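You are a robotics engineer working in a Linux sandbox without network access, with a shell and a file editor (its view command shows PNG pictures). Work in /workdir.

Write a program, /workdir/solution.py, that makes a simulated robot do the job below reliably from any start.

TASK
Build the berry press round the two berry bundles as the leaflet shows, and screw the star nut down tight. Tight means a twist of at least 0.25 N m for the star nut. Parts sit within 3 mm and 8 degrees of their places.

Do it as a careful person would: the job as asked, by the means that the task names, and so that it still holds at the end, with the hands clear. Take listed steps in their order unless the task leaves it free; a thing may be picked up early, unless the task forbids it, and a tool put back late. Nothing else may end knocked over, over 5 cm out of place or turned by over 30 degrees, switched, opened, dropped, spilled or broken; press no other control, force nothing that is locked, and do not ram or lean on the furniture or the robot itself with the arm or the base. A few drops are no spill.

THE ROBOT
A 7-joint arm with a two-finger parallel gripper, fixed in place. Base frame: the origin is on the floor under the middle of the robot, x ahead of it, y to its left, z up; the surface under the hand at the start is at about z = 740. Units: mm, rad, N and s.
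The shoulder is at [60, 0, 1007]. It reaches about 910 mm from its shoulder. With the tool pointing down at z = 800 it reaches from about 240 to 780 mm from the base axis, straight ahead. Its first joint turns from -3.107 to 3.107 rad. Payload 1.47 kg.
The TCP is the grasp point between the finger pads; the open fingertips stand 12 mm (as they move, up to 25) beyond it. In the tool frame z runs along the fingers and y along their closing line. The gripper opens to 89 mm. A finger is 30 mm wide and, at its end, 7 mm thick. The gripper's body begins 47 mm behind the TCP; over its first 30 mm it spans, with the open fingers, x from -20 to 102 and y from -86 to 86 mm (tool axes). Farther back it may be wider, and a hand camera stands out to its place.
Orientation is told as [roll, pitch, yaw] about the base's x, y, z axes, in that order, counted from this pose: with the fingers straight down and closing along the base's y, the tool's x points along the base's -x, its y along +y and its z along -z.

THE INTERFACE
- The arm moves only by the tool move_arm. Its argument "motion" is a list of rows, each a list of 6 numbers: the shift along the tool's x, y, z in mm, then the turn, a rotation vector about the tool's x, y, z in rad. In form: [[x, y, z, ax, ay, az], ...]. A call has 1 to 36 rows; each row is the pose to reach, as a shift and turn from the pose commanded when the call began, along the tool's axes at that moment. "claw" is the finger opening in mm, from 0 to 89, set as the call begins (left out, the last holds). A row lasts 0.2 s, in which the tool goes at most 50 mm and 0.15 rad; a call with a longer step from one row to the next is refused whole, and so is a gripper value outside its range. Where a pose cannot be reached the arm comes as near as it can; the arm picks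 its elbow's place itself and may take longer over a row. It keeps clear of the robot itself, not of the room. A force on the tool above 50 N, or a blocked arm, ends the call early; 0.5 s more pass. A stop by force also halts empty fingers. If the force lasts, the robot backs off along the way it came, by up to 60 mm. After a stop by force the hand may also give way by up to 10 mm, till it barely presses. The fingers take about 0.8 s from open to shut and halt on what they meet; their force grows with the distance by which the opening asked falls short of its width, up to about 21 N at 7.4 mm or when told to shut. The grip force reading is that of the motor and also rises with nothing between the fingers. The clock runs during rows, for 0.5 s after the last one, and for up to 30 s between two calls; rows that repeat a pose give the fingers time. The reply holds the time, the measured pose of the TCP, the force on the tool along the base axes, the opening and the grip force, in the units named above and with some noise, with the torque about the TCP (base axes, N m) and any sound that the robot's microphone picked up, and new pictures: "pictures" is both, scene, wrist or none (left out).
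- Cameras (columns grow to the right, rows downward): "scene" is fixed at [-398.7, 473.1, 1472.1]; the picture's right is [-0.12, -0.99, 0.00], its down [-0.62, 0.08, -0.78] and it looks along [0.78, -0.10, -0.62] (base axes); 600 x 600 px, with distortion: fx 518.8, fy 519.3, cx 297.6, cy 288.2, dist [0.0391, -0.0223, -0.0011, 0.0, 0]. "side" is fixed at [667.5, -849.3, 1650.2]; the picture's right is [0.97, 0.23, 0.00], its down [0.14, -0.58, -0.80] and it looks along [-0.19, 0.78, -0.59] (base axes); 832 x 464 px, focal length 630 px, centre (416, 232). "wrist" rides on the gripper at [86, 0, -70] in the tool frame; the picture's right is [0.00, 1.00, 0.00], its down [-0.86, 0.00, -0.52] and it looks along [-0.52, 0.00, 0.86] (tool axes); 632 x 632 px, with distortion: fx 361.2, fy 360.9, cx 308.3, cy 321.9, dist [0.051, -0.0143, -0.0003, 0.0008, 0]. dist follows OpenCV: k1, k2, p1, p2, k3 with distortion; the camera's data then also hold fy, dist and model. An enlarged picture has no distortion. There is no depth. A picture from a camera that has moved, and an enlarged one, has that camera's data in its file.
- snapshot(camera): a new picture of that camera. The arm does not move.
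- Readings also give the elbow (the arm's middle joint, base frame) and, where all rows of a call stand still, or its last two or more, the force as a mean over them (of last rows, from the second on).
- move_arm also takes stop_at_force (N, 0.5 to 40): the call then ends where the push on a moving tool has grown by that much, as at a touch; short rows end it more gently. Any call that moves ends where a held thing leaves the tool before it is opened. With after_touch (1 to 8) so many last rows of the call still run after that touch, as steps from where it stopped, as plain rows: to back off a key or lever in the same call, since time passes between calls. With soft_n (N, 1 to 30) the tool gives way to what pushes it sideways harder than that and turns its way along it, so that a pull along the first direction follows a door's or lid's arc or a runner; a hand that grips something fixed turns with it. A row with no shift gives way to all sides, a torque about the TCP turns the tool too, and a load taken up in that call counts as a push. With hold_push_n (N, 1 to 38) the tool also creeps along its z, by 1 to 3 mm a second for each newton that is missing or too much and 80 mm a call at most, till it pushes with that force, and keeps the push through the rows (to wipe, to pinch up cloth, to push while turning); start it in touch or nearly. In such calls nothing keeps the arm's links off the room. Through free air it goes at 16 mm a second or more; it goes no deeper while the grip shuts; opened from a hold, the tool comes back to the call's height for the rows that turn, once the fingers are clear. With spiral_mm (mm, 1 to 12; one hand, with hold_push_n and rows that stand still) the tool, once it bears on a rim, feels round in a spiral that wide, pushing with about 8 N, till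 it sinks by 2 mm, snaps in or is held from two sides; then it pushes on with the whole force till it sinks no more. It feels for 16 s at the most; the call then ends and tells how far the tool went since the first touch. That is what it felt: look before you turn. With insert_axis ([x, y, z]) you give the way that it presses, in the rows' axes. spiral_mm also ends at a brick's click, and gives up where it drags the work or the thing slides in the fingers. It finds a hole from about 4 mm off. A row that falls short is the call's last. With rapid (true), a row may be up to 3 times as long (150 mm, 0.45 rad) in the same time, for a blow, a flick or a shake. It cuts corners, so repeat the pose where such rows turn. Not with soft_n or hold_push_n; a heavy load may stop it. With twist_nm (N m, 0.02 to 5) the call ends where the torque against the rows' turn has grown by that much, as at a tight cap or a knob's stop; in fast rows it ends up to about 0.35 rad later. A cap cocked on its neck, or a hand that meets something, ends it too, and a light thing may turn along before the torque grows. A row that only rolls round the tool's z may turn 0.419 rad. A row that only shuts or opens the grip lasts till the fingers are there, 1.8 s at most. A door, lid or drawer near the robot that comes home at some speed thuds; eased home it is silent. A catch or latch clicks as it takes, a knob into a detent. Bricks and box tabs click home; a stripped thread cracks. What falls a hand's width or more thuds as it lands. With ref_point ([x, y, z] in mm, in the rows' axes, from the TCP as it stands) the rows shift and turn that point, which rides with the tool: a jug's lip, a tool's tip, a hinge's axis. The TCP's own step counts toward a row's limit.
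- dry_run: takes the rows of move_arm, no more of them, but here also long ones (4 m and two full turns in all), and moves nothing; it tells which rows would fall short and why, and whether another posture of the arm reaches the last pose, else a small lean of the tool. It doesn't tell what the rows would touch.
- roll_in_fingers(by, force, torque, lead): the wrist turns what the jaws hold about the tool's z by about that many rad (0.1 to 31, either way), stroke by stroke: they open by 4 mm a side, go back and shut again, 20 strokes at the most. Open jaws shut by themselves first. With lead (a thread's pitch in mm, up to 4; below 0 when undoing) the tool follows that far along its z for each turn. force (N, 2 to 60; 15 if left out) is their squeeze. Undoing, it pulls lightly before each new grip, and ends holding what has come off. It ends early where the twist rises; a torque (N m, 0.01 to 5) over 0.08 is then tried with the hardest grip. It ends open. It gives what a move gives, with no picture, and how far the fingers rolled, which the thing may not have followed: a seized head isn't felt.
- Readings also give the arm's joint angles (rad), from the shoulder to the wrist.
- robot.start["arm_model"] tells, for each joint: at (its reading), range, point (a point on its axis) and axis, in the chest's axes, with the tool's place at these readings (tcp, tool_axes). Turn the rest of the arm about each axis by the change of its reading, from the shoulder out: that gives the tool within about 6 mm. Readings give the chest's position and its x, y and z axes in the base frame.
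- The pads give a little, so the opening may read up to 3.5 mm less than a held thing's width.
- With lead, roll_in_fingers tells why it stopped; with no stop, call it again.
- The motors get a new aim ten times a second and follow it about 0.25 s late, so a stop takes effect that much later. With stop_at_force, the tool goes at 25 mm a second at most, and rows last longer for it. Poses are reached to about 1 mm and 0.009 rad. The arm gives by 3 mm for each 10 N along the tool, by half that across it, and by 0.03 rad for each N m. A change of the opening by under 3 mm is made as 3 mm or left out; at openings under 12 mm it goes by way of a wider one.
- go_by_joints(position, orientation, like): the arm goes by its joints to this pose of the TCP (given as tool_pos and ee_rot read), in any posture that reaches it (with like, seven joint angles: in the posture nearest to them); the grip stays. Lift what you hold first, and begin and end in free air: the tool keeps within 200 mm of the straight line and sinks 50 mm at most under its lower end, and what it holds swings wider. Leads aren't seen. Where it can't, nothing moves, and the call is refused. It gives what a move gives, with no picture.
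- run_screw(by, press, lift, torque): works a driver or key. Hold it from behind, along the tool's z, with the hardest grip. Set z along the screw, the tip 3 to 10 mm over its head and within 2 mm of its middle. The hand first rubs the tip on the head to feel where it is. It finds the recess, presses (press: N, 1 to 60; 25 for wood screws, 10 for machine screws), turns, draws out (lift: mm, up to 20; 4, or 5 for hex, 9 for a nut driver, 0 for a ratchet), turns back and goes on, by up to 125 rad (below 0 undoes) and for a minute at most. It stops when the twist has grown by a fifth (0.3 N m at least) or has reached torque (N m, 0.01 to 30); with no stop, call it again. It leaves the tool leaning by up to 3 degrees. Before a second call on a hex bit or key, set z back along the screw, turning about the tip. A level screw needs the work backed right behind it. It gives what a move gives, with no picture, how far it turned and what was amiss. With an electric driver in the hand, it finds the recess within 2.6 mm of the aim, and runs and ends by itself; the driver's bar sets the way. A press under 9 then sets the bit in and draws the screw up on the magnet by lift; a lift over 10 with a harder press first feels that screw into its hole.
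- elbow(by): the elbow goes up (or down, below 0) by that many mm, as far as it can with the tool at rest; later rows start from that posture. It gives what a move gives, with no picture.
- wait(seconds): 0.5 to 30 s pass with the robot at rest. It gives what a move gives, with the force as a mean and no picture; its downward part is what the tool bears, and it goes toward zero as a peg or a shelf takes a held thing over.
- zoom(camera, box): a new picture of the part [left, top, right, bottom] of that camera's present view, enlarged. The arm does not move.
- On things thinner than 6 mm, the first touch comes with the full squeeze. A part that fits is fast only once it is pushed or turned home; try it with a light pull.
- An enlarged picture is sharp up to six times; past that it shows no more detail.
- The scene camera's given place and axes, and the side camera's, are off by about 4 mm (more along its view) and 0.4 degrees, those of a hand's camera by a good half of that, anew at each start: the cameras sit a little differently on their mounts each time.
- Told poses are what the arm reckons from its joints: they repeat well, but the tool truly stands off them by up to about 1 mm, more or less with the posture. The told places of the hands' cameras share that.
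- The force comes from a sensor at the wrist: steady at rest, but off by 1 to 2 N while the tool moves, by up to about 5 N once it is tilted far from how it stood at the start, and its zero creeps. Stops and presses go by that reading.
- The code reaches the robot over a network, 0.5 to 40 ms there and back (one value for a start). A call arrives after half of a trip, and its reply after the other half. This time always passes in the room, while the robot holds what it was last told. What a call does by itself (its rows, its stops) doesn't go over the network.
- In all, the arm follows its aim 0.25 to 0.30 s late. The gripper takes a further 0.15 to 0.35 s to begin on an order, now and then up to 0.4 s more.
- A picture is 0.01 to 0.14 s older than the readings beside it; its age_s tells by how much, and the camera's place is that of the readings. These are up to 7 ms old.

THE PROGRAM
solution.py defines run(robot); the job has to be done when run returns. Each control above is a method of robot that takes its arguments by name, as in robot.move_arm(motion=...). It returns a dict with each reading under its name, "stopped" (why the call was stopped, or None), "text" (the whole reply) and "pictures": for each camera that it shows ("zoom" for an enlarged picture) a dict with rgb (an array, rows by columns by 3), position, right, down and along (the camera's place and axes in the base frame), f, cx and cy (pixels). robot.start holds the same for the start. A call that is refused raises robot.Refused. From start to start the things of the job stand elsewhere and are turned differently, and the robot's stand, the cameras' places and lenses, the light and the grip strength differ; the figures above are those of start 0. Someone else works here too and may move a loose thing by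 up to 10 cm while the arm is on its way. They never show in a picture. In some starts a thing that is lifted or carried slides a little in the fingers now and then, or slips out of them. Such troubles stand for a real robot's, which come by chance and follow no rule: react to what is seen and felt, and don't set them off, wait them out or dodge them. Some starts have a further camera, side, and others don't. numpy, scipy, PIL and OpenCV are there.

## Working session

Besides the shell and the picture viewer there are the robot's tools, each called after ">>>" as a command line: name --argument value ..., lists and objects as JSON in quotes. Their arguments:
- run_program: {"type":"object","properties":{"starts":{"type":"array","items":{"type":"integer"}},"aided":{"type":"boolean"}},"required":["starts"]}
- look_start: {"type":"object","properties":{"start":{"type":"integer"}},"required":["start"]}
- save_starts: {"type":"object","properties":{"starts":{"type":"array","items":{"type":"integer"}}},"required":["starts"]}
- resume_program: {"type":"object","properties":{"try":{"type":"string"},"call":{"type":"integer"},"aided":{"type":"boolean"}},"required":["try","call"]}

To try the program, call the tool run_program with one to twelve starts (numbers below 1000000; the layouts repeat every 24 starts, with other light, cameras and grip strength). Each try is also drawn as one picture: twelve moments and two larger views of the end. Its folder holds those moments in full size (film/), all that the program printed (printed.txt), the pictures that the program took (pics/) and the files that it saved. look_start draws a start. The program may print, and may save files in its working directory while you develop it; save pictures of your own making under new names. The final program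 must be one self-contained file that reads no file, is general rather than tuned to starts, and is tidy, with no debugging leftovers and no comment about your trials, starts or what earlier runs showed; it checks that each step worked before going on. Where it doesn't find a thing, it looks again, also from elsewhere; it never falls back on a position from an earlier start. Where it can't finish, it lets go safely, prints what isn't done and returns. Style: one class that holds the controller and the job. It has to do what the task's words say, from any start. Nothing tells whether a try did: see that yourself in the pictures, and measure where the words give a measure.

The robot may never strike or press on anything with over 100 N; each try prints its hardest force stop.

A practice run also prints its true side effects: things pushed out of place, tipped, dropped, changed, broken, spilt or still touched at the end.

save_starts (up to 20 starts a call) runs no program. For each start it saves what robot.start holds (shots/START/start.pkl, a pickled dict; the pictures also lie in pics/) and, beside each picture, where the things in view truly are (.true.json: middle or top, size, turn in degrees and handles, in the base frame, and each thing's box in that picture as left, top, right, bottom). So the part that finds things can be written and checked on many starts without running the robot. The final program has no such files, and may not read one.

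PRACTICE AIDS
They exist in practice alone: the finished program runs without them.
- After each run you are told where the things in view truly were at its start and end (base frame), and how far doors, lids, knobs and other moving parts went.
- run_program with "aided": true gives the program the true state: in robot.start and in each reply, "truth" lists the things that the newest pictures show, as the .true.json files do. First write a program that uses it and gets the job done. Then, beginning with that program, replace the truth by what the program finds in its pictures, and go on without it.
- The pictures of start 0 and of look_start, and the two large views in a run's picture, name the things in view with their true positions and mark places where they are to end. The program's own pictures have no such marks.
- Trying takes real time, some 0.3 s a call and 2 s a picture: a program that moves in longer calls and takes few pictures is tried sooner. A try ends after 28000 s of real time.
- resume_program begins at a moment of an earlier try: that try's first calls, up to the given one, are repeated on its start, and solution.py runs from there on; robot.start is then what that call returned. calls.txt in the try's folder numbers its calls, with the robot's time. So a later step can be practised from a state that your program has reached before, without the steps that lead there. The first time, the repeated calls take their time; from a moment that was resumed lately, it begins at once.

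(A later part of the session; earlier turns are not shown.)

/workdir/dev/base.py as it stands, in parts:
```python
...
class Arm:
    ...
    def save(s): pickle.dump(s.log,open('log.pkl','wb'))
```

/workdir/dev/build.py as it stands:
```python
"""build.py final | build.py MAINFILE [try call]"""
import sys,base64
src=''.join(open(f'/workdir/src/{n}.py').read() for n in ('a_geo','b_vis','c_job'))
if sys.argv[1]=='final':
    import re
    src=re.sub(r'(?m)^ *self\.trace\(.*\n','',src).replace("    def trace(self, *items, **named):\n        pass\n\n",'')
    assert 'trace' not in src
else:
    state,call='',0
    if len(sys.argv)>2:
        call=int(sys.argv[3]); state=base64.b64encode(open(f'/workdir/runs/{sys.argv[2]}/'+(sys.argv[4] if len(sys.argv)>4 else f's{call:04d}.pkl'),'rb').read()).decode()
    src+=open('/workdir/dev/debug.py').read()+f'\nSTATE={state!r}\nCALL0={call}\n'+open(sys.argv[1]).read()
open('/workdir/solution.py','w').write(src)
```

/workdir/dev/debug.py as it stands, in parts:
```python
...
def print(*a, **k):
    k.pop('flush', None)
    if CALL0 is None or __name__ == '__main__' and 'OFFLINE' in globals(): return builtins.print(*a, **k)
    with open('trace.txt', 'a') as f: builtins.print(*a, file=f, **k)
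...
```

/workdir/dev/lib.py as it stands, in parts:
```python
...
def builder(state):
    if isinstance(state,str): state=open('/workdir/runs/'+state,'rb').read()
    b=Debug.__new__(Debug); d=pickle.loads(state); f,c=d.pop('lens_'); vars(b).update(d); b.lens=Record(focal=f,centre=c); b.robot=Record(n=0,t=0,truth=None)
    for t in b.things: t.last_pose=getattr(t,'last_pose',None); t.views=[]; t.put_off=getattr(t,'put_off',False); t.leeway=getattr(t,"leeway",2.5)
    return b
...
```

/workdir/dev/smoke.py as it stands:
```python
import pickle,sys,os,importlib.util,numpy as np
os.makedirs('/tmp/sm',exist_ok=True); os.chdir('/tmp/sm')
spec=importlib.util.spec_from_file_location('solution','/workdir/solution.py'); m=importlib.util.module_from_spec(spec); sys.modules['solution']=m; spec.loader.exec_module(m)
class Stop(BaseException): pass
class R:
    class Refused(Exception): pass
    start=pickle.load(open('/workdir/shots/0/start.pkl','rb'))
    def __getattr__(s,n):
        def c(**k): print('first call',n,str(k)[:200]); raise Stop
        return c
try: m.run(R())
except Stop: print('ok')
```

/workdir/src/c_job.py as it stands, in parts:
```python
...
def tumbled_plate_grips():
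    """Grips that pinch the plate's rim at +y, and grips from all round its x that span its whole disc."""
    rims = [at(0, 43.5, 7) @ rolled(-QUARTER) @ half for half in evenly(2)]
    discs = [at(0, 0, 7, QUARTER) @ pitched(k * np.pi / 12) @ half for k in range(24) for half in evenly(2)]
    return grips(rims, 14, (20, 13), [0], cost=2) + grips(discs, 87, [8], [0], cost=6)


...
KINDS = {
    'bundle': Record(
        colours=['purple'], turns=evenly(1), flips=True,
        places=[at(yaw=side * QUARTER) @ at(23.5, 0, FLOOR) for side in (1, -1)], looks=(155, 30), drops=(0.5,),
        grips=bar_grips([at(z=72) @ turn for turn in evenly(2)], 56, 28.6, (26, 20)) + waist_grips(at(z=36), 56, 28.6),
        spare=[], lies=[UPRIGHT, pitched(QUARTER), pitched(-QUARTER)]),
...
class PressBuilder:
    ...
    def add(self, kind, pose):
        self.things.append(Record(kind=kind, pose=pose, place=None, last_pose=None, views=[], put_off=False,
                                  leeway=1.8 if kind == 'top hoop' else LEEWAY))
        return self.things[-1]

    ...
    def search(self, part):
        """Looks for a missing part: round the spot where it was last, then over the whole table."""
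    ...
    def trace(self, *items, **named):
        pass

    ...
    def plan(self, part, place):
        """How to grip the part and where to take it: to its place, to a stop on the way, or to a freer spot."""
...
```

View /workdir/runs/044_start293/film.png

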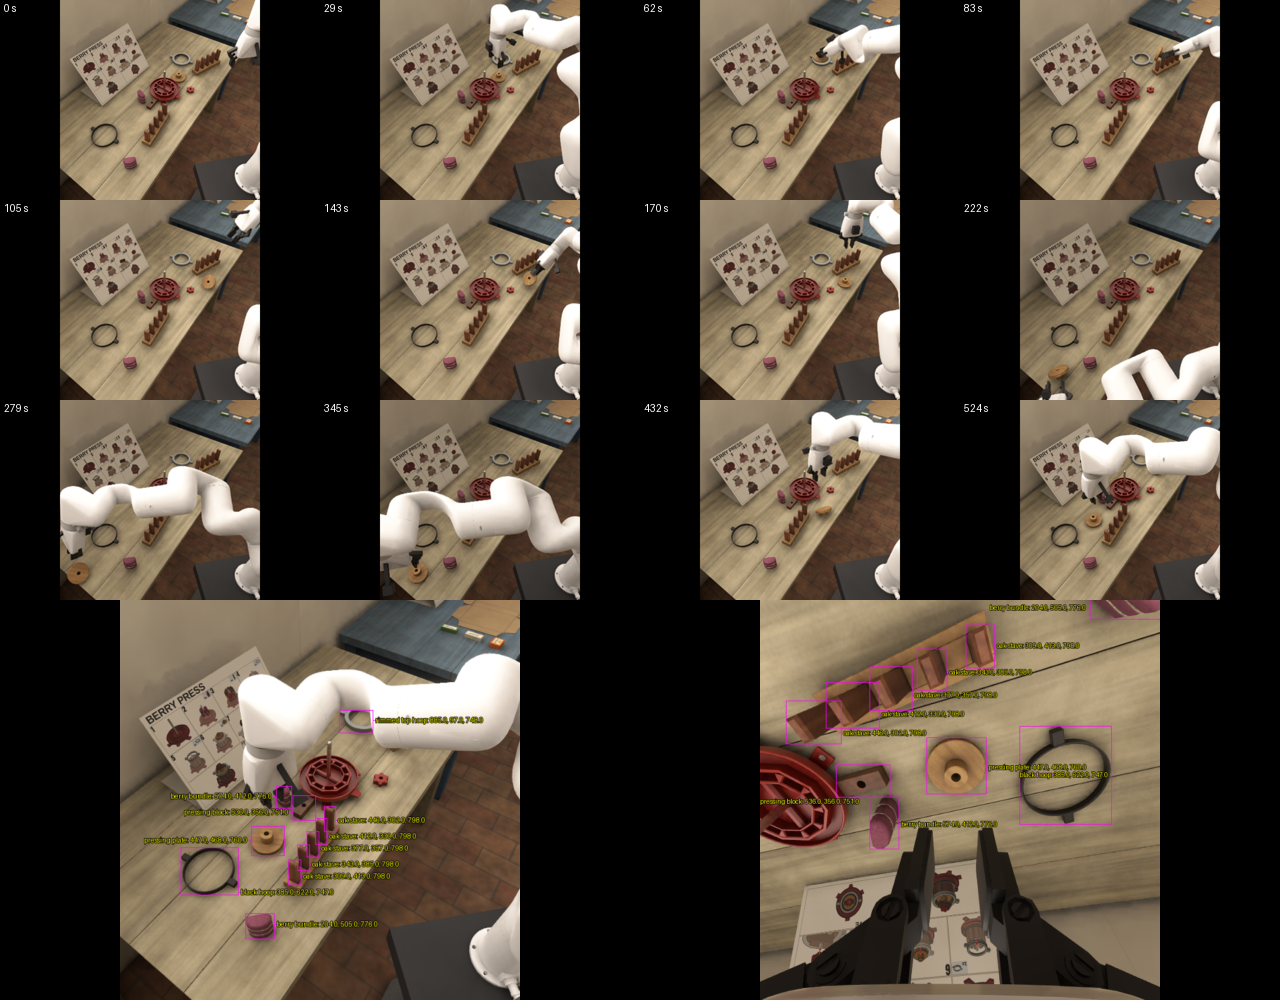

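```bash
cd /workdir && python dev/build.py final && python dev/unused.py; python dev/smoke.py 2>&1 | tail -5; awk 'length>120' solution.py; grep -n -E "trace|truth|pickle|open\(" solution.py; sed -n 1,40p solution.py
```

```text
unused var outline_search score
unused var outline_search score
unused var outline_search score
undefined set()
missing attrs set()
first call go_by_joints {'position': [611.1379019309885, 115.83562053766872, 1195.489192607924], 'orientation': [1.244196967675748e-08, 0.5426705699803862, -2.934692474332169], 'like': [0.20670585616342257, -0.09229964226249
ok
"""Builds the berry press in the leaflet's order and screws the star nut tight.

The hand camera finds the parts by colour and outline and measures them by fitting their shapes to the
edges in its pictures. Grips and routes are chosen by checking a model of the hand against those shapes.
Units are mm, rad and N. A pose is a 4 x 4 matrix; a part's origin is the middle of its underside.
"""
from itertools import islice, product
from types import SimpleNamespace as Record

import cv2
import numpy as np
from numpy.linalg import inv, norm
from scipy.optimize import least_squares
from scipy.spatial import cKDTree
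from scipy.spatial.transform import Rotation

UP = np.array([0.0, 0.0, 1.0])
FINGERS_DOWN = np.diag([-1.0, 1.0, -1.0, 1.0])


# ---------------------------------------------------------------- poses

def twist(vector):
    """The pose made of a shift and a rotation vector."""
    pose = np.eye(4)
    pose[:3, :3] = Rotation.from_rotvec(vector[3:]).as_matrix()
    pose[:3, 3] = vector[:3]
    return pose


def untwist(pose):
    return np.r_[pose[:3, 3], Rotation.from_matrix(pose[:3, :3]).as_rotvec()]


def at(x=0.0, y=0.0, z=0.0, yaw=0.0):
    return twist([x, y, z, 0, 0, yaw])


def pitched(angle):
    return twist([0, 0, 0, 0, angle, 0])
```

```bash
cd /workdir && cat > /tmp/k.py <<'EOF'
import sys,re,glob
exec(open('/workdir/dev/lib.py').read())
# plans for upright plates, with and without the new spare grips
runs=[r for r in sorted(glob.glob('/workdir/runs/0[23]*_start*')) if glob.glob(r+'/trace.txt') and re.search(r'== #(\d+) plate',open(r+'/trace.txt').read())]
seen=set()
for r in runs[::-1]:
    s=int(r.split('start')[1])%24
    if s in seen: continue
    n=int(re.search(r'== #(\d+) plate',open(r+'/trace.txt').read()).group(1))
    try: b=builder(f"{r.split('/')[-1]}/s{n:04d}.pkl")
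    except Exception as e: continue
    seen.add(s); b.reading={'joint angles':[0,0.3,0,1.6,0,1.3,0]}
    part=[t for t in b.things if t.kind=='plate'][0]
    if part.pose is None: continue
    out=[]
    for spare in (tumbled_plate_grips(),[]):
        KINDS['plate'].spare=spare; t=time.process_time(); p=b.plan(part,KINDS['plate'].places[0])
        out.append(p and (p.way.grip.width, p.way.support and p.way.support.kind, round(p.cost,1), round(time.process_time()-t,1)))
    print(s,out,flush=True)
EOF
timeout 500 python /tmp/k.py
```

```text
23 [(34, 'base', np.float64(1.7), 10.4), (34, 'base', np.float64(1.7), 9.3)]
22 [(34, 'base', np.float64(0.2), 7.7), (34, 'base', np.float64(0.2), 7.8)]
21 [(34, 'base', np.float64(0.7), 8.1), (34, 'base', np.float64(0.7), 9.0)]
20 [(34, 'base', np.float64(0.2), 9.0), (34, 'base', np.float64(0.2), 7.9)]
18 [(34, 'base', np.float64(0.2), 9.5), (34, 'base', np.float64(0.2), 8.9)]
16 [(34, 'base', np.float64(0.7), 8.8), (34, 'base', np.float64(0.7), 9.6)]
15 [(34, 'base', np.float64(0.6), 9.2), (34, 'base', np.float64(0.6), 9.8)]
14 [(34, 'base', np.float64(1.3), 8.7), (34, 'base', np.float64(1.3), 9.6)]
8 [(34, 'base', np.float64(1.3), 8.9), (34, 'base', np.float64(1.3), 9.3)]
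6 [(34, 'base', np.float64(0.1), 9.1), (34, 'base', np.float64(0.1), 8.1)]
4 [(34, 'base', np.float64(0.7), 9.6), (34, 'base', np.float64(0.7), 8.7)]
2 [(34, 'base', np.float64(1.7), 9.9), (34, 'base', np.float64(1.7), 9.5)]
13 [(34, 'base', np.float64(0.1), 8.5), (34, 'base', np.float64(0.1), 9.0)]
12 [(34, 'base', np.float64(2.2), 8.1), (34, 'base', np.float64(2.2), 8.8)]
11 [(34, 'base', np.float64(1.3), 9.2), (34, 'base', np.float64(1.3), 8.3)]
10 [(34, 'base', np.float64(2.2), 9.9), (34, 'base', np.float64(2.2), 9.0)]
9 [(34, 'base', np.float64(1.0), 9.1), (34, 'base', np.float64(1.0), 9.2)]
7 [(34, 'base', np.float64(0.1), 7.8), (34, 'base', np.float64(0.1), 9.3)]
5 [(34, 'base', np.float64(0.2), 8.6), (34, 'base', np.float64(0.2), 8.8)]
3 [(34, 'base', np.float64(1.3), 10.3), (34, 'base', np.float64(1.3), 10.1)]
1 [(34, 'base', np.float64(1.0), 9.3), (34, 'base', np.float64(1.0), 7.6)]
19 [(34, 'base', np.float64(0.2), 9.4), (34, 'base', np.float64(0.2), 9.7)]
17 [(34, 'base', np.float64(0.1), 8.9), (34, 'base', np.float64(0.1), 8.8)]
```

```bash
cd /workdir && cp solution.py /tmp/before.py && python dev/build.py final && cmp solution.py /tmp/before.py && echo same && diff dev/final_042.py solution.py | head -50; grep -c -E "trace|truth|pickle" solution.py; cp solution.py dev/final_045.py; rm -rf dev/src_045; cp -r src dev/src_045; ls runs | tail -3
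```

```text
same
451a452
> TOPPLING, ON_SIDE = [rolled(0.6), rolled(0.85), rolled(1.1)], rolled(0.75 * np.pi)
516a518,524
> def tumbled_plate_grips():
>     """Grips that pinch the plate's rim at +y, and grips from all round its x that span its whole disc."""
>     rims = [at(0, 43.5, 7) @ rolled(-QUARTER) @ half for half in evenly(2)]
>     discs = [at(0, 0, 7, QUARTER) @ pitched(k * np.pi / 12) @ half for k in range(24) for half in evenly(2)]
>     return grips(rims, 14, (20, 13), [0], cost=2) + grips(discs, 87, [8], [0], cost=6)
> 
> 
579c587
<         grips=grips([at(z=40)], 34, (20, 15)), spare=[], lies=[UPRIGHT, OVERTURNED]),
---
>         grips=grips([at(z=40)], 34, (20, 15)), spare=tumbled_plate_grips(), lies=[UPRIGHT, OVERTURNED, ON_SIDE]),
759d766
<         opening = float(min(opening, 89))
763c770
<             self.note(self.robot.move_arm(motion=[[0.0] * 6], claw=opening))
---
>             self.note(self.robot.move_arm(motion=[[0.0] * 6], claw=float(min(opening, 89))))
1338a1346,1356
>     def righting_plan(self, part, pose, lies):
>         """A way to stand a tumbled plate on its rim so that it falls flat, or to lay it ready for that."""
>         picks = [pick for grip in KINDS['plate'].spare for pick in self.picks(part, pose, [grip])[:2]]
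>         picks.sort(key=lambda pick: pick.cost)
>         for lie in lies if picks else []:
>             for group in self.table_stops(part, lie)[:3]:
>                 for plan in self.ways_aside(part, picks, group)[:3]:
>                     if lie is not ON_SIDE or self.righting_plan(part, pose_of(plan.way), TOPPLING):
>                         return plan
>         return None
> 
1349a1368,1369
>         if part.kind == 'plate' and part.pose[2, 2] < 0.5:
>             return self.righting_plan(part, part.pose, TOPPLING + [ON_SIDE]) or self.rescue_plan(part)
0
044_start290
044_start293
044_start297
```

>>> run_program --starts '[300,301,302,303,304,305,306,307,308,309,310,311]'

```text
start 300: the program ran to its end; ended at 1101 s after 520 calls; force stops 0; side effects: none; picture: runs/045_start300/film.png
truly, at the start (base frame, mm): berry bundle middle [406.0, 672.0, 776.0], turned -57.0 degrees; berry bundle middle [194.0, 543.0, 776.0], turned -139.0 degrees; oak stave middle [277.0, 455.0, 798.0], turned -30.0 degrees; oak stave middle [315.0, 434.0, 798.0], turned -30.0 degrees; oak stave middle [353.0, 412.0, 798.0], turned -30.0 degrees; oak stave middle [391.0, 390.0, 798.0], turned -30.0 degrees; oak stave middle [430.0, 368.0, 798.0], turned -30.0 degrees; oak stave middle [585.0, 136.0, 798.0], turned -38.0 degrees; oak stave middle [619.0, 108.0, 798.0], turned -38.0 degrees; oak stave middle [654.0, 81.0, 798.0], turned -38.0 degrees; oak stave middle [689.0, 54.0, 798.0], turned -38.0 degrees; oak stave middle [723.0, 27.0, 798.0], turned -38.0 degrees; black hoop middle [527.0, 500.0, 747.0], turned 59.0 degrees; rimmed top hoop middle [833.0, 154.0, 748.0], turned -121.0 degrees; pressing plate middle [895.0, -48.0, 760.0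], turned 52.0 degrees; pressing block middle [599.0, 29.0, 751.0], turned 139.0 degrees
truly, at the end (base frame, mm): berry bundle middle [604.0, 287.0, 798.0], turned -44.0 degrees; berry bundle middle [570.0, 321.0, 798.0], turned 134.0 degrees; oak stave middle [579.0, 355.0, 812.0], turned -81.0 degrees; oak stave middle [610.0, 350.0, 812.0], turned -117.0 degrees; oak stave middle [550.0, 341.0, 812.0], turned -45.0 degrees; oak stave middle [535.0, 312.0, 812.0], turned -9.0 degrees; oak stave middle [541.0, 280.0, 812.0], turned 28.0 degrees; oak stave middle [563.0, 258.0, 812.0], turned 63.0 degrees; oak stave middle [595.0, 252.0, 812.0], turned 99.0 degrees; oak stave middle [624.0, 267.0, 812.0], turned -45.0 degrees; oak stave middle [638.0, 296.0, 812.0], turned -9.0 degrees; oak stave middle [633.0, 328.0, 812.0], turned 27.0 degrees; black hoop middle [586.0, 304.0, 787.0], turned 136.0 degrees; rimmed top hoop middle [587.0, 303.0, 857.0], turned -45.0 degrees; pressing plate middle [587.0, 303.0, 854.0], turned 75.0 degrees; pressing block middle [587.0, 305.0, 885.0], turned 135.0 degrees
The press is built and the star nut is tight.

start 301: the program ran to its end; ended at 1102 s after 559 calls; force stops 0; side effects: none; picture: runs/045_start301/film.png
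truly, at the start (base frame, mm): berry bundle middle [130.0, 500.0, 776.0], turned 164.0 degrees; berry bundle middle [443.0, 699.0, 776.0], turned 48.0 degrees; oak stave middle [238.0, 446.0, 798.0], turned -37.0 degrees; oak stave middle [273.0, 419.0, 798.0], turned -37.0 degrees; oak stave middle [308.0, 393.0, 798.0], turned -37.0 degrees; oak stave middle [343.0, 366.0, 798.0], turned -37.0 degrees; oak stave middle [378.0, 339.0, 798.0], turned -37.0 degrees; oak stave middle [510.0, 178.0, 798.0], turned -40.0 degrees; oak stave middle [544.0, 150.0, 798.0], turned -40.0 degrees; oak stave middle [578.0, 122.0, 798.0], turned -40.0 degrees; oak stave middle [612.0, 94.0, 798.0], turned -40.0 degrees; oak stave middle [646.0, 66.0, 798.0], turned -40.0 degrees; black hoop middle [236.0, 681.0, 747.0], turned -79.0 degrees; rimmed top hoop middle [695.0, 257.0, 748.0], turned 101.0 degrees; pressing plate middle [759.0, 29.0, 760.0], turned -102.0 degrees; pressing block middle [432.0, 579.0, 751.0], turned -177.0 degrees
truly, at the end (base frame, mm): berry bundle middle [500.0, 392.0, 798.0], turned 135.0 degrees; berry bundle middle [533.0, 358.0, 798.0], turned -45.0 degrees; oak stave middle [470.0, 351.0, 812.0], turned -153.0 degrees; oak stave middle [465.0, 382.0, 812.0], turned -9.0 degrees; oak stave middle [479.0, 411.0, 812.0], turned -45.0 degrees; oak stave middle [540.0, 421.0, 812.0], turned -117.0 degrees; oak stave middle [508.0, 426.0, 812.0], turned 99.0 degrees; oak stave middle [493.0, 328.0, 812.0], turned 63.0 degrees; oak stave middle [525.0, 324.0, 812.0], turned 100.0 degrees; oak stave middle [553.0, 338.0, 812.0], turned -45.0 degrees; oak stave middle [568.0, 366.0, 812.0], turned -9.0 degrees; oak stave middle [562.0, 399.0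, 812.0], turned 28.0 degrees; black hoop middle [517.0, 375.0, 787.0], turned -45.0 degrees; rimmed top hoop middle [517.0, 374.0, 857.0], turned 135.0 degrees; pressing plate middle [517.0, 375.0, 854.0], turned -50.0 degrees; pressing block middle [517.0, 375.0, 885.0], turned 135.0 degrees
The press is built and the star nut is tight.

start 302: the program ran to its end; ended at 964 s after 465 calls; force stops 0; side effects: none; picture: runs/045_start302/film.png
truly, at the start (base frame, mm): berry bundle middle [206.0, 592.0, 776.0], turned 127.0 degrees; berry bundle middle [93.0, 543.0, 776.0], turned -171.0 degrees; oak stave middle [142.0, 368.0, 798.0], turned -27.0 degrees; oak stave middle [181.0, 348.0, 798.0], turned -27.0 degrees; oak stave middle [220.0, 328.0, 798.0], turned -27.0 degrees; oak stave middle [259.0, 308.0, 798.0], turned -27.0 degrees; oak stave middle [298.0, 288.0, 798.0], turned -27.0 degrees; oak stave middle [564.0, 25.0, 798.0], turned -42.0 degrees; oak stave middle [597.0, -5.0, 798.0], turned -42.0 degrees; oak stave middle [629.0, -34.0, 798.0], turned -42.0 degrees; oak stave middle [662.0, -64.0, 798.0], turned -42.0 degrees; oak stave middle [694.0, -93.0, 798.0], turned -42.0 degrees; black hoop middle [350.0, 471.0, 747.0], turned 36.0 degrees; rimmed top hoop middle [654.0, 178.0, 748.0], turned 28.0 degrees; pressing plate middle [854.0, -48.0, 760.0], turned -153.0 degrees; pressing block middle [495.0, 81.0, 751.0], turned -106.0 degrees
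truly, at the end (base frame, mm): berry bundle middle [497.0, 252.0, 798.0], turned -45.0 degrees; berry bundle middle [464.0, 286.0, 798.0], turned 135.0 degrees; oak stave middle [434.0, 246.0, 812.0], turned -153.0 degrees; oak stave middle [444.0, 305.0, 812.0], turned -45.0 degrees; oak stave middle [505.0, 314.0, 812.0], turned -117.0 degrees; oak stave middle [472.0, 320.0, 812.0], turned -81.0 degrees; oak stave middle [430.0, 276.0, 812.0], turned -8.0 degrees; oak stave middle [458.0, 222.0, 812.0], turned 63.0 degrees; oak stave middle [489.0, 218.0, 812.0], turned 99.0 degrees; oak stave middle [517.0, 231.0, 812.0], turned -45.0 degrees; oak stave middle [532.0, 260.0, 812.0], turned -9.0 degrees; oak stave middle [527.0, 292.0, 812.0], turned 27.0 degrees; black hoop middle [480.0, 268.0, 787.0], turned -46.0 degrees; rimmed top hoop middle [480.0, 269.0, 857.0], turned 135.0 degrees; pressing plate middle [481.0, 269.0, 854.0], turned -123.0 degrees; pressing block middle [481.0, 268.0, 885.0], turned -46.0 degrees
The press is built and the star nut is tight.

start 303: the program ran to its end; ended at 994 s after 492 calls; force stops 0; side effects: none; picture: runs/045_start303/film.png
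truly, at the start (base frame, mm): berry bundle middle [713.0, 18.0, 776.0], turned 59.0 degrees; berry bundle middle [679.0, 367.0, 776.0], turned 1.0 degrees; oak stave middle [486.0, 339.0, 798.0], turned -105.0 degrees; oak stave middle [475.0, 297.0, 798.0], turned -105.0 degrees; oak stave middle [463.0, 254.0, 798.0], turned -105.0 degrees; oak stave middle [452.0, 212.0, 798.0], turned -105.0 degrees; oak stave middle [440.0, 169.0, 798.0], turned -105.0 degrees; oak stave middle [516.0, -247.0, 798.0], turned -91.0 degrees; oak stave middle [515.0, -291.0, 798.0], turned -91.0 degrees; oak stave middle [514.0, -335.0, 798.0], turned -91.0 degrees; oak stave middle [513.0, -379.0, 798.0], turned -91.0 degrees; oak stave middle [512.0, -423.0, 798.0], turned -91.0 degrees; black hoop middle [658.0, 152.0, 747.0], turned -176.0 degrees; rimmed top hoop middle [674.0, -201.0, 748.0], turned -151.0 degrees; pressing plate middle [634.0, -450.0, 760.0], turned -165.0 degrees; pressing block middle [479.0, 65.0, 751.0], turned 119.0 degrees
truly, at the end (base frame, mm): berry bundle middle [630.0, -27.0, 798.0], turned 90.0 degrees; berry bundle middle [631.0, -74.0, 798.0], turned -90.0 degrees; oak stave middle [599.0, -92.0, 812.0], turned -126.0 degrees; oak stave middle [599.0, -7.0, 812.0], turned 126.0 degrees; oak stave middle [630.0, 2.0, 812.0], turned -91.0 degrees; oak stave middle [660.0, -8.0, 812.0], turned -126.0 degrees; oak stave middle [679.0, -34.0, 812.0], turned -162.0 degrees; oak stave middle [581.0, -34.0, 812.0], turned -18.0 degrees; oak stave middle [580.0, -66.0, 812.0], turned 18.0 degrees; oak stave middle [630.0, -102.0, 812.0], turned -91.0 degrees; oak stave middle [660.0, -92.0, 812.0], turned -55.0 degrees; oak stave middle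 [679.0, -66.0, 812.0], turned -18.0 degrees; black hoop middle [629.0, -50.0, 787.0], turned 89.0 degrees; rimmed top hoop middle [630.0, -49.0, 857.0], turned -90.0 degrees; pressing plate middle [631.0, -50.0, 854.0], turned -129.0 degrees; pressing block middle [630.0, -49.0, 885.0], turned 90.0 degrees
The press is built and the star nut is tight.

start 304: the program ran to its end; ended at 1188 s after 603 calls; force stops 0; side effects: none; picture: runs/045_start304/film.png
truly, at the start (base frame, mm): berry bundle middle [227.0, 690.0, 776.0], turned 3.0 degrees; berry bundle middle [405.0, 653.0, 776.0], turned -33.0 degrees; oak stave middle [165.0, 378.0, 798.0], turned -25.0 degrees; oak stave middle [205.0, 360.0, 798.0], turned -25.0 degrees; oak stave middle [244.0, 341.0, 798.0], turned -25.0 degrees; oak stave middle [284.0, 322.0, 798.0], turned -25.0 degrees; oak stave middle [324.0, 304.0, 798.0], turned -25.0 degrees; oak stave middle [499.0, 87.0, 798.0], turned -40.0 degrees; oak stave middle [532.0, 59.0, 798.0], turned -40.0 degrees; oak stave middle [566.0, 31.0, 798.0], turned -40.0 degrees; oak stave middle [600.0, 2.0, 798.0], turned -40.0 degrees; oak stave middle [634.0, -26.0, 798.0], turned -40.0 degrees; black hoop middle [379.0, 446.0, 747.0], turned -131.0 degrees; rimmed top hoop middle [726.0, 114.0, 748.0], turned -80.0 degrees; pressing plate middle [777.0, -93.0, 760.0], turned -68.0 degrees; pressing block middle [396.0, 151.0, 751.0], turned 65.0 degrees
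truly, at the end (base frame, mm): berry bundle middle [499.0, 320.0, 798.0], turned 135.0 degrees; berry bundle middle [533.0, 287.0, 798.0], turned -45.0 degrees; oak stave middle [465.0, 312.0, 812.0], turned -9.0 degrees; oak stave middle [509.0, 355.0, 812.0], turned -81.0 degrees; oak stave middle [540.0, 350.0, 812.0], turned -117.0 degrees; oak stave middle [480.0, 341.0, 812.0], turned -45.0 degrees; oak stave middle [470.0, 280.0, 812.0], turned 28.0 degrees; oak stave middle [493.0, 257.0, 812.0], turned 63.0 degrees; oak stave middle [525.0, 253.0, 812.0], turned 99.0 degrees; oak stave middle [553.0, 267.0, 812.0], turned -45.0 degrees; oak stave middle [568.0, 295.0, 812.0], turned -9.0 degrees; oak stave middle [563.0, 328.0, 812.0], turned 27.0 degrees; black hoop middle [516.0, 304.0, 787.0], turned 135.0 degrees; rimmed top hoop middle [516.0, 305.0, 857.0], turned -45.0 degrees; pressing plate middle [516.0, 304.0, 854.0], turned -14.0 degrees; pressing block middle [516.0, 303.0, 885.0], turned 135.0 degrees
The press is built and the star nut is tight.

start 305: the program ran to its end; ended at 1243 s after 629 calls; force stops 0; side effects: none; picture: runs/045_start305/film.png
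truly, at the start (base frame, mm): berry bundle middle [588.0, 522.0, 776.0], turned 91.0 degrees; berry bundle middle [383.0, 670.0, 776.0], turned -39.0 degrees; oak stave middle [228.0, 579.0, 798.0], turned -52.0 degrees; oak stave middle [255.0, 545.0, 798.0], turned -52.0 degrees; oak stave middle [282.0, 510.0, 798.0], turned -52.0 degrees; oak stave middle [309.0, 475.0, 798.0], turned -52.0 degrees; oak stave middle [336.0, 440.0, 798.0], turned -52.0 degrees; oak stave middle [671.0, 141.0, 798.0], turned -73.0 degrees; oak stave middle [684.0, 99.0, 798.0], turned -73.0 degrees; oak stave middle [697.0, 57.0, 798.0], turned -73.0 degrees; oak stave middle [710.0, 15.0, 798.0], turned -73.0 degrees; oak stave middle [723.0, -27.0, 798.0], turned -73.0 degrees; black hoop middle [453.0, 549.0, 747.0], turned 50.0 degrees; rimmed top hoop middle [726.0, 249.0, 748.0], turned 139.0 degrees; pressing plate middle [567.0, 191.0, 760.0], turned -179.0 degrees; pressing block middle [476.0, 270.0, 751.0], turned -103.0 degrees
truly, at the end (base frame, mm): berry bundle middle [571.0, 391.0, 798.0], turned 135.0 degrees; berry bundle middle [605.0, 358.0, 798.0], turned -46.0 degrees; oak stave middle [536.0, 382.0, 812.0], turned -10.0 degrees; oak stave middle [550.0, 411.0, 812.0], turned -45.0 degrees; oak stave middle [579.0, 426.0, 812.0], turned -81.0 degrees; oak stave middle [633.0, 398.0, 812.0], turned -153.0 degrees; oak stave middle [611.0, 421.0, 812.0], turned -117.0 degrees; oak stave middle [541.0, 351.0, 812.0], turned 27.0 degrees; oak stave middle [563.0, 328.0, 812.0], turned -117.0 degrees; oak stave middle [595.0, 323.0, 812.0], turned -81.0 degrees; oak stave middle [624.0, 338.0, 812.0], turned -45.0 degrees; oak stave middle [638.0, 366.0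, 812.0], turned -9.0 degrees; black hoop middle [586.0, 375.0, 787.0], turned -45.0 degrees; rimmed top hoop middle [587.0, 375.0, 857.0], turned 135.0 degrees; pressing plate middle [587.0, 375.0, 854.0], turned -176.0 degrees; pressing block middle [587.0, 375.0, 885.0], turned -45.0 degrees
The press is built and the star nut is tight.

start 306: the program ran to its end; ended at 978 s after 483 calls; force stops 0; side effects: none; picture: runs/045_start306/film.png
truly, at the start (base frame, mm): berry bundle middle [126.0, 512.0, 776.0], turned -69.0 degrees; berry bundle middle [268.0, 824.0, 776.0], turned -151.0 degrees; oak stave middle [160.0, 454.0, 798.0], turned -51.0 degrees; oak stave middle [187.0, 419.0, 798.0], turned -51.0 degrees; oak stave middle [215.0, 385.0, 798.0], turned -51.0 degrees; oak stave middle [243.0, 351.0, 798.0], turned -51.0 degrees; oak stave middle [270.0, 317.0, 798.0], turned -51.0 degrees; oak stave middle [510.0, 180.0, 798.0], turned -52.0 degrees; oak stave middle [537.0, 145.0, 798.0], turned -52.0 degrees; oak stave middle [564.0, 111.0, 798.0], turned -52.0 degrees; oak stave middle [592.0, 76.0, 798.0], turned -52.0 degrees; oak stave middle [619.0, 41.0, 798.0], turned -52.0 degrees; black hoop middle [325.0, 522.0, 747.0], turned 53.0 degrees; rimmed top hoop middle [611.0, 273.0, 748.0], turned 34.0 degrees; pressing plate middle [749.0, -29.0, 760.0], turned -113.0 degrees; pressing block middle [250.0, 713.0, 751.0], turned -145.0 degrees
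truly, at the end (base frame, mm): berry bundle middle [429.0, 391.0, 798.0], turned 135.0 degrees; berry bundle middle [462.0, 358.0, 798.0], turned -46.0 degrees; oak stave middle [399.0, 352.0, 812.0], turned -152.0 degrees; oak stave middle [394.0, 383.0, 812.0], turned 171.0 degrees; oak stave middle [409.0, 412.0, 812.0], turned -45.0 degrees; oak stave middle [437.0, 426.0, 812.0], turned -81.0 degrees; oak stave middle [469.0, 421.0, 812.0], turned -117.0 degrees; oak stave middle [422.0, 328.0, 812.0], turned 63.0 degrees; oak stave middle [454.0, 323.0, 812.0], turned 99.0 degrees; oak stave middle [482.0, 338.0, 812.0], turned -45.0 degrees; oak stave middle [497.0, 366.0, 812.0], turned -9.0 degrees; oak stave middle [492.0, 398.0, 812.0], turned 27.0 degrees; black hoop middle [445.0, 374.0, 787.0], turned -45.0 degrees; rimmed top hoop middle [446.0, 374.0, 857.0], turned 135.0 degrees; pressing plate middle [446.0, 374.0, 854.0], turned -82.0 degrees; pressing block middle [446.0, 374.0, 885.0], turned 135.0 degrees
The press is built and the star nut is tight.

start 307: the program ran to its end; ended at 983 s after 489 calls; force stops 0; side effects: none; picture: runs/045_start307/film.png
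truly, at the start (base frame, mm): berry bundle middle [458.0, 689.0, 776.0], turned 63.0 degrees; berry bundle middle [332.0, 598.0, 776.0], turned 106.0 degrees; oak stave middle [177.0, 425.0, 798.0], turned -26.0 degrees; oak stave middle [217.0, 406.0, 798.0], turned -26.0 degrees; oak stave middle [256.0, 387.0, 798.0], turned -26.0 degrees; oak stave middle [296.0, 368.0, 798.0], turned -26.0 degrees; oak stave middle [336.0, 349.0, 798.0], turned -26.0 degrees; oak stave middle [490.0, 83.0, 798.0], turned -41.0 degrees; oak stave middle [523.0, 54.0, 798.0], turned -41.0 degrees; oak stave middle [557.0, 26.0, 798.0], turned -41.0 degrees; oak stave middle [590.0, -3.0, 798.0], turned -41.0 degrees; oak stave middle [623.0, -32.0, 798.0], turned -41.0 degrees; black hoop middle [403.0, 499.0, 747.0], turned 43.0 degrees; rimmed top hoop middle [727.0, 201.0, 748.0], turned 153.0 degrees; pressing plate middle [773.0, -44.0, 760.0], turned 123.0 degrees; pressing block middle [548.0, 445.0, 751.0], turned -10.0 degrees
truly, at the end (base frame, mm): berry bundle middle [533.0, 286.0, 798.0], turned -45.0 degrees; berry bundle middle [499.0, 321.0, 798.0], turned 135.0 degrees; oak stave middle [470.0, 280.0, 812.0], turned -153.0 degrees; oak stave middle [508.0, 356.0, 812.0], turned -81.0 degrees; oak stave middle [540.0, 350.0, 812.0], turned -117.0 degrees; oak stave middle [479.0, 340.0, 812.0], turned -45.0 degrees; oak stave middle [493.0, 257.0, 812.0], turned 63.0 degrees; oak stave middle [465.0, 313.0, 812.0], turned -9.0 degrees; oak stave middle [525.0, 252.0, 812.0], turned 100.0 degrees; oak stave middle [553.0, 267.0, 812.0], turned -45.0 degrees; oak stave middle [567.0, 296.0, 812.0], turned -9.0 degrees; oak stave middle [562.0, 328.0,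 812.0], turned 27.0 degrees; black hoop middle [516.0, 304.0, 787.0], turned -45.0 degrees; rimmed top hoop middle [516.0, 305.0, 857.0], turned 136.0 degrees; pressing plate middle [516.0, 304.0, 854.0], turned 174.0 degrees; pressing block middle [517.0, 304.0, 885.0], turned -45.0 degrees
The press is built and the star nut is tight.

start 308: the program ran to its end; ended at 1160 s after 566 calls; force stops 0; side effects: none; picture: runs/045_start308/film.png
truly, at the start (base frame, mm): berry bundle middle [96.0, 484.0, 776.0], turned -82.0 degrees; berry bundle middle [314.0, 704.0, 776.0], turned -26.0 degrees; oak stave middle [126.0, 565.0, 798.0], turned -46.0 degrees; oak stave middle [157.0, 533.0, 798.0], turned -46.0 degrees; oak stave middle [187.0, 501.0, 798.0], turned -46.0 degrees; oak stave middle [218.0, 469.0, 798.0], turned -46.0 degrees; oak stave middle [248.0, 438.0, 798.0], turned -46.0 degrees; oak stave middle [606.0, 264.0, 798.0], turned -50.0 degrees; oak stave middle [635.0, 230.0, 798.0], turned -50.0 degrees; oak stave middle [663.0, 197.0, 798.0], turned -50.0 degrees; oak stave middle [692.0, 163.0, 798.0], turned -50.0 degrees; oak stave middle [720.0, 130.0, 798.0], turned -50.0 degrees; black hoop middle [356.0, 519.0, 747.0], turned 156.0 degrees; rimmed top hoop middle [839.0, 305.0, 748.0], turned -24.0 degrees; pressing plate middle [655.0, 14.0, 760.0], turned -85.0 degrees; pressing block middle [208.0, 634.0, 751.0], turned -113.0 degrees
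truly, at the end (base frame, mm): berry bundle middle [464.0, 427.0, 798.0], turned 134.0 degrees; berry bundle middle [498.0, 393.0, 798.0], turned -46.0 degrees; oak stave middle [435.0, 386.0, 812.0], turned -153.0 degrees; oak stave middle [430.0, 418.0, 812.0], turned -9.0 degrees; oak stave middle [444.0, 447.0, 812.0], turned -45.0 degrees; oak stave middle [473.0, 461.0, 812.0], turned -81.0 degrees; oak stave middle [504.0, 456.0, 812.0], turned -117.0 degrees; oak stave middle [457.0, 364.0, 812.0], turned -117.0 degrees; oak stave middle [489.0, 359.0, 812.0], turned -79.0 degrees; oak stave middle [518.0, 373.0, 812.0], turned -45.0 degrees; oak stave middle [532.0, 402.0, 812.0], turned -9.0 degrees; oak stave middle [527.0, 434.0, 812.0], turned 27.0 degrees; black hoop middle [480.0, 410.0, 787.0], turned 135.0 degrees; rimmed top hoop middle [480.0, 409.0, 857.0], turned -43.0 degrees; pressing plate middle [482.0, 410.0, 854.0], turned -30.0 degrees; pressing block middle [481.0, 410.0, 885.0], turned -45.0 degrees
The press is built and the star nut is tight.

start 309: the program ran to its end; ended at 1035 s after 515 calls; force stops 0; side effects: none; picture: runs/045_start309/film.png
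truly, at the start (base frame, mm): berry bundle middle [388.0, 459.0, 776.0], turned 8.0 degrees; berry bundle middle [497.0, 438.0, 776.0], turned -135.0 degrees; oak stave middle [17.0, 449.0, 798.0], turned -22.0 degrees; oak stave middle [58.0, 433.0, 798.0], turned -22.0 degrees; oak stave middle [98.0, 417.0, 798.0], turned -22.0 degrees; oak stave middle [139.0, 400.0, 798.0], turned -22.0 degrees; oak stave middle [180.0, 384.0, 798.0], turned -22.0 degrees; oak stave middle [373.0, 107.0, 798.0], turned -36.0 degrees; oak stave middle [409.0, 81.0, 798.0], turned -36.0 degrees; oak stave middle [444.0, 55.0, 798.0], turned -36.0 degrees; oak stave middle [480.0, 29.0, 798.0], turned -36.0 degrees; oak stave middle [515.0, 3.0, 798.0], turned -36.0 degrees; black hoop middle [272.0, 509.0, 747.0], turned 41.0 degrees; rimmed top hoop middle [547.0, 275.0, 748.0], turned -143.0 degrees; pressing plate middle [765.0, 218.0, 760.0], turned 143.0 degrees; pressing block middle [256.0, 339.0, 751.0], turned 161.0 degrees
truly, at the end (base frame, mm): berry bundle middle [393.0, 356.0, 798.0], turned 135.0 degrees; berry bundle middle [427.0, 323.0, 798.0], turned -45.0 degrees; oak stave middle [461.0, 331.0, 812.0], turned 171.0 degrees; oak stave middle [447.0, 303.0, 812.0], turned 135.0 degrees; oak stave middle [387.0, 293.0, 812.0], turned 63.0 degrees; oak stave middle [364.0, 316.0, 812.0], turned -154.0 degrees; oak stave middle [359.0, 347.0, 812.0], turned -9.0 degrees; oak stave middle [434.0, 386.0, 812.0], turned -119.0 degrees; oak stave middle [402.0, 391.0, 812.0], turned -80.0 degrees; oak stave middle [374.0, 376.0, 812.0], turned -45.0 degrees; oak stave middle [419.0, 288.0, 812.0], turned 100.0 degrees; oak stave middle [456.0, 363.0, 812.0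], turned 27.0 degrees; black hoop middle [410.0, 340.0, 787.0], turned -45.0 degrees; rimmed top hoop middle [412.0, 340.0, 857.0], turned -46.0 degrees; pressing plate middle [411.0, 339.0, 854.0], turned -179.0 degrees; pressing block middle [410.0, 339.0, 885.0], turned 136.0 degrees
The press is built and the star nut is tight.

start 310: the program ran to its end; ended at 1029 s after 509 calls; force stops 0; side effects: none; picture: runs/045_start310/film.png
truly, at the start (base frame, mm): berry bundle middle [75.0, 471.0, 776.0], turned -71.0 degrees; berry bundle middle [322.0, 613.0, 776.0], turned -125.0 degrees; oak stave middle [140.0, 431.0, 798.0], turned -42.0 degrees; oak stave middle [173.0, 402.0, 798.0], turned -42.0 degrees; oak stave middle [206.0, 373.0, 798.0], turned -42.0 degrees; oak stave middle [238.0, 343.0, 798.0], turned -42.0 degrees; oak stave middle [271.0, 314.0, 798.0], turned -42.0 degrees; oak stave middle [435.0, 101.0, 798.0], turned -47.0 degrees; oak stave middle [465.0, 69.0, 798.0], turned -47.0 degrees; oak stave middle [495.0, 37.0, 798.0], turned -47.0 degrees; oak stave middle [525.0, 4.0, 798.0], turned -47.0 degrees; oak stave middle [555.0, -28.0, 798.0], turned -47.0 degrees; black hoop middle [326.0, 421.0, 747.0], turned 138.0 degrees; rimmed top hoop middle [633.0, 208.0, 748.0], turned 63.0 degrees; pressing plate middle [734.0, -6.0, 760.0], turned 115.0 degrees; pressing block middle [374.0, 196.0, 751.0], turned 69.0 degrees
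truly, at the end (base frame, mm): berry bundle middle [499.0, 321.0, 798.0], turned 135.0 degrees; berry bundle middle [533.0, 287.0, 798.0], turned -46.0 degrees; oak stave middle [553.0, 267.0, 812.0], turned 136.0 degrees; oak stave middle [493.0, 257.0, 812.0], turned 62.0 degrees; oak stave middle [465.0, 312.0, 812.0], turned -9.0 degrees; oak stave middle [508.0, 355.0, 812.0], turned -81.0 degrees; oak stave middle [539.0, 350.0, 812.0], turned -118.0 degrees; oak stave middle [480.0, 340.0, 812.0], turned -45.0 degrees; oak stave middle [470.0, 281.0, 812.0], turned 27.0 degrees; oak stave middle [525.0, 253.0, 812.0], turned 100.0 degrees; oak stave middle [567.0, 295.0, 812.0], turned -9.0 degrees; oak stave middle [562.0, 327.0, 812.0], turned 27.0 degrees; black hoop middle [517.0, 304.0, 787.0], turned 135.0 degrees; rimmed top hoop middle [517.0, 304.0, 857.0], turned 134.0 degrees; pressing plate middle [516.0, 304.0, 854.0], turned 136.0 degrees; pressing block middle [517.0, 304.0, 885.0], turned 135.0 degrees
The press is built and the star nut is tight.

start 311: the program ran to its end; ended at 995 s after 488 calls; force stops 0; side effects: none; picture: runs/045_start311/film.png
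truly, at the start (base frame, mm): berry bundle middle [196.0, 443.0, 776.0], turned -114.0 degrees; berry bundle middle [323.0, 620.0, 776.0], turned 158.0 degrees; oak stave middle [327.0, 471.0, 798.0], turned -46.0 degrees; oak stave middle [357.0, 439.0, 798.0], turned -46.0 degrees; oak stave middle [387.0, 407.0, 798.0], turned -46.0 degrees; oak stave middle [418.0, 375.0, 798.0], turned -46.0 degrees; oak stave middle [448.0, 343.0, 798.0], turned -46.0 degrees; oak stave middle [569.0, 94.0, 798.0], turned -49.0 degrees; oak stave middle [598.0, 61.0, 798.0], turned -49.0 degrees; oak stave middle [627.0, 28.0, 798.0], turned -49.0 degrees; oak stave middle [656.0, -6.0, 798.0], turned -49.0 degrees; oak stave middle [685.0, -39.0, 798.0], turned -49.0 degrees; black hoop middle [478.0, 497.0, 747.0], turned 132.0 degrees; rimmed top hoop middle [713.0, 223.0, 748.0], turned 117.0 degrees; pressing plate middle [888.0, 57.0, 760.0], turned 21.0 degrees; pressing block middle [561.0, -10.0, 751.0], turned -56.0 degrees
truly, at the end (base frame, mm): berry bundle middle [534.0, 285.0, 798.0], turned 136.0 degrees; berry bundle middle [569.0, 252.0, 798.0], turned -46.0 degrees; oak stave middle [529.0, 222.0, 812.0], turned -117.0 degrees; oak stave middle [505.0, 245.0, 812.0], turned -153.0 degrees; oak stave middle [500.0, 277.0, 812.0], turned 171.0 degrees; oak stave middle [544.0, 320.0, 812.0], turned -81.0 degrees; oak stave middle [515.0, 305.0, 812.0], turned -45.0 degrees; oak stave middle [575.0, 315.0, 812.0], turned -117.0 degrees; oak stave middle [560.0, 217.0, 812.0], turned -80.0 degrees; oak stave middle [589.0, 232.0, 812.0], turned -45.0 degrees; oak stave middle [603.0, 260.0, 812.0], turned -9.0 degrees; oak stave middle [598.0, 292.0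, 812.0], turned 27.0 degrees; black hoop middle [552.0, 269.0, 787.0], turned 135.0 degrees; rimmed top hoop middle [553.0, 268.0, 857.0], turned 136.0 degrees; pressing plate middle [552.0, 269.0, 854.0], turned 41.0 degrees; pressing block middle [552.0, 268.0, 885.0], turned -44.0 degrees
The press is built and the star nut is tight.
```

```bash
cd /workdir && python dev/episodes.py 045 && python - <<'EOF'
import glob,os
from PIL import Image, ImageDraw
S=375; m=Image.new('RGB',(4*S,3*S))
for k,f in enumerate(sorted(glob.glob('runs/045_start*'))):
    p=sorted(glob.glob(f+'/pics/*_zoom.png'),key=lambda f:int(os.path.basename(f).split('_')[0]))[-1]
    i=Image.open(p).convert('RGB'); i.thumbnail((S,S)); ImageDraw.Draw(i).text((4,4),f[-3:],fill=(0,255,255)); m.paste(i,(k%4*S,k//4*S))
m.save('/tmp/ends.png')
EOF
for s in 300 305 311; do tail -6 runs/045_start$s/calls.txt | cut -c1-200; echo; done; ls runs/045_start305 runs/045_start305/film
```

```text
runs/045_start300 520 [(372, 628.0, 4, 1096), (406, 721.7, 4, 1095)]
runs/045_start301 559 [(370, 616.2, 5, 1169), (477, 805.4, 4, 1169)]
runs/045_start302 465 []
runs/045_start303 492 []
runs/045_start304 602 [(95, 165.5, 3, 1095)]
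runs/045_start305 626 [(188, 275.2, 3, 1096)]
runs/045_start306 483 []
runs/045_start307 489 []
runs/045_start308 565 [(413, 693.5, 3, 1169), (425, 729.7, 4, 1094)]
runs/045_start309 515 [(474, 804.9, 4, 1168)]
runs/045_start310 508 []
runs/045_start311 488 [(453, 770.4, 3, 1096)]
10
515 1036.0 s roll_in_fingers
516 1086.1 s roll_in_fingers
517 1098.7 s roll_in_fingers
518 1100.4 s move_arm
519 1101.5 s wait
520 1101.5 s zoom

621 1179.9 s roll_in_fingers
622 1228.0 s roll_in_fingers
623 1240.7 s roll_in_fingers
624 1242.4 s move_arm
625 1243.4 s wait
626 1243.4 s zoom

483 931.3 s roll_in_fingers
484 979.3 s roll_in_fingers
485 991.8 s roll_in_fingers
486 993.5 s move_arm
487 994.5 s wait
488 994.5 s zoom

runs/045_start305:
calls.txt
film
film.png
pics
printed.txt
solution.py

runs/045_start305/film:
00_0s.png
01_47s.png
02_83s.png
03_121s.png
04_174s.png
05_258s.png
06_407s.png
07_568s.png
08_744s.png
09_877s.png
10_1025s.png
11_1243s.png
```

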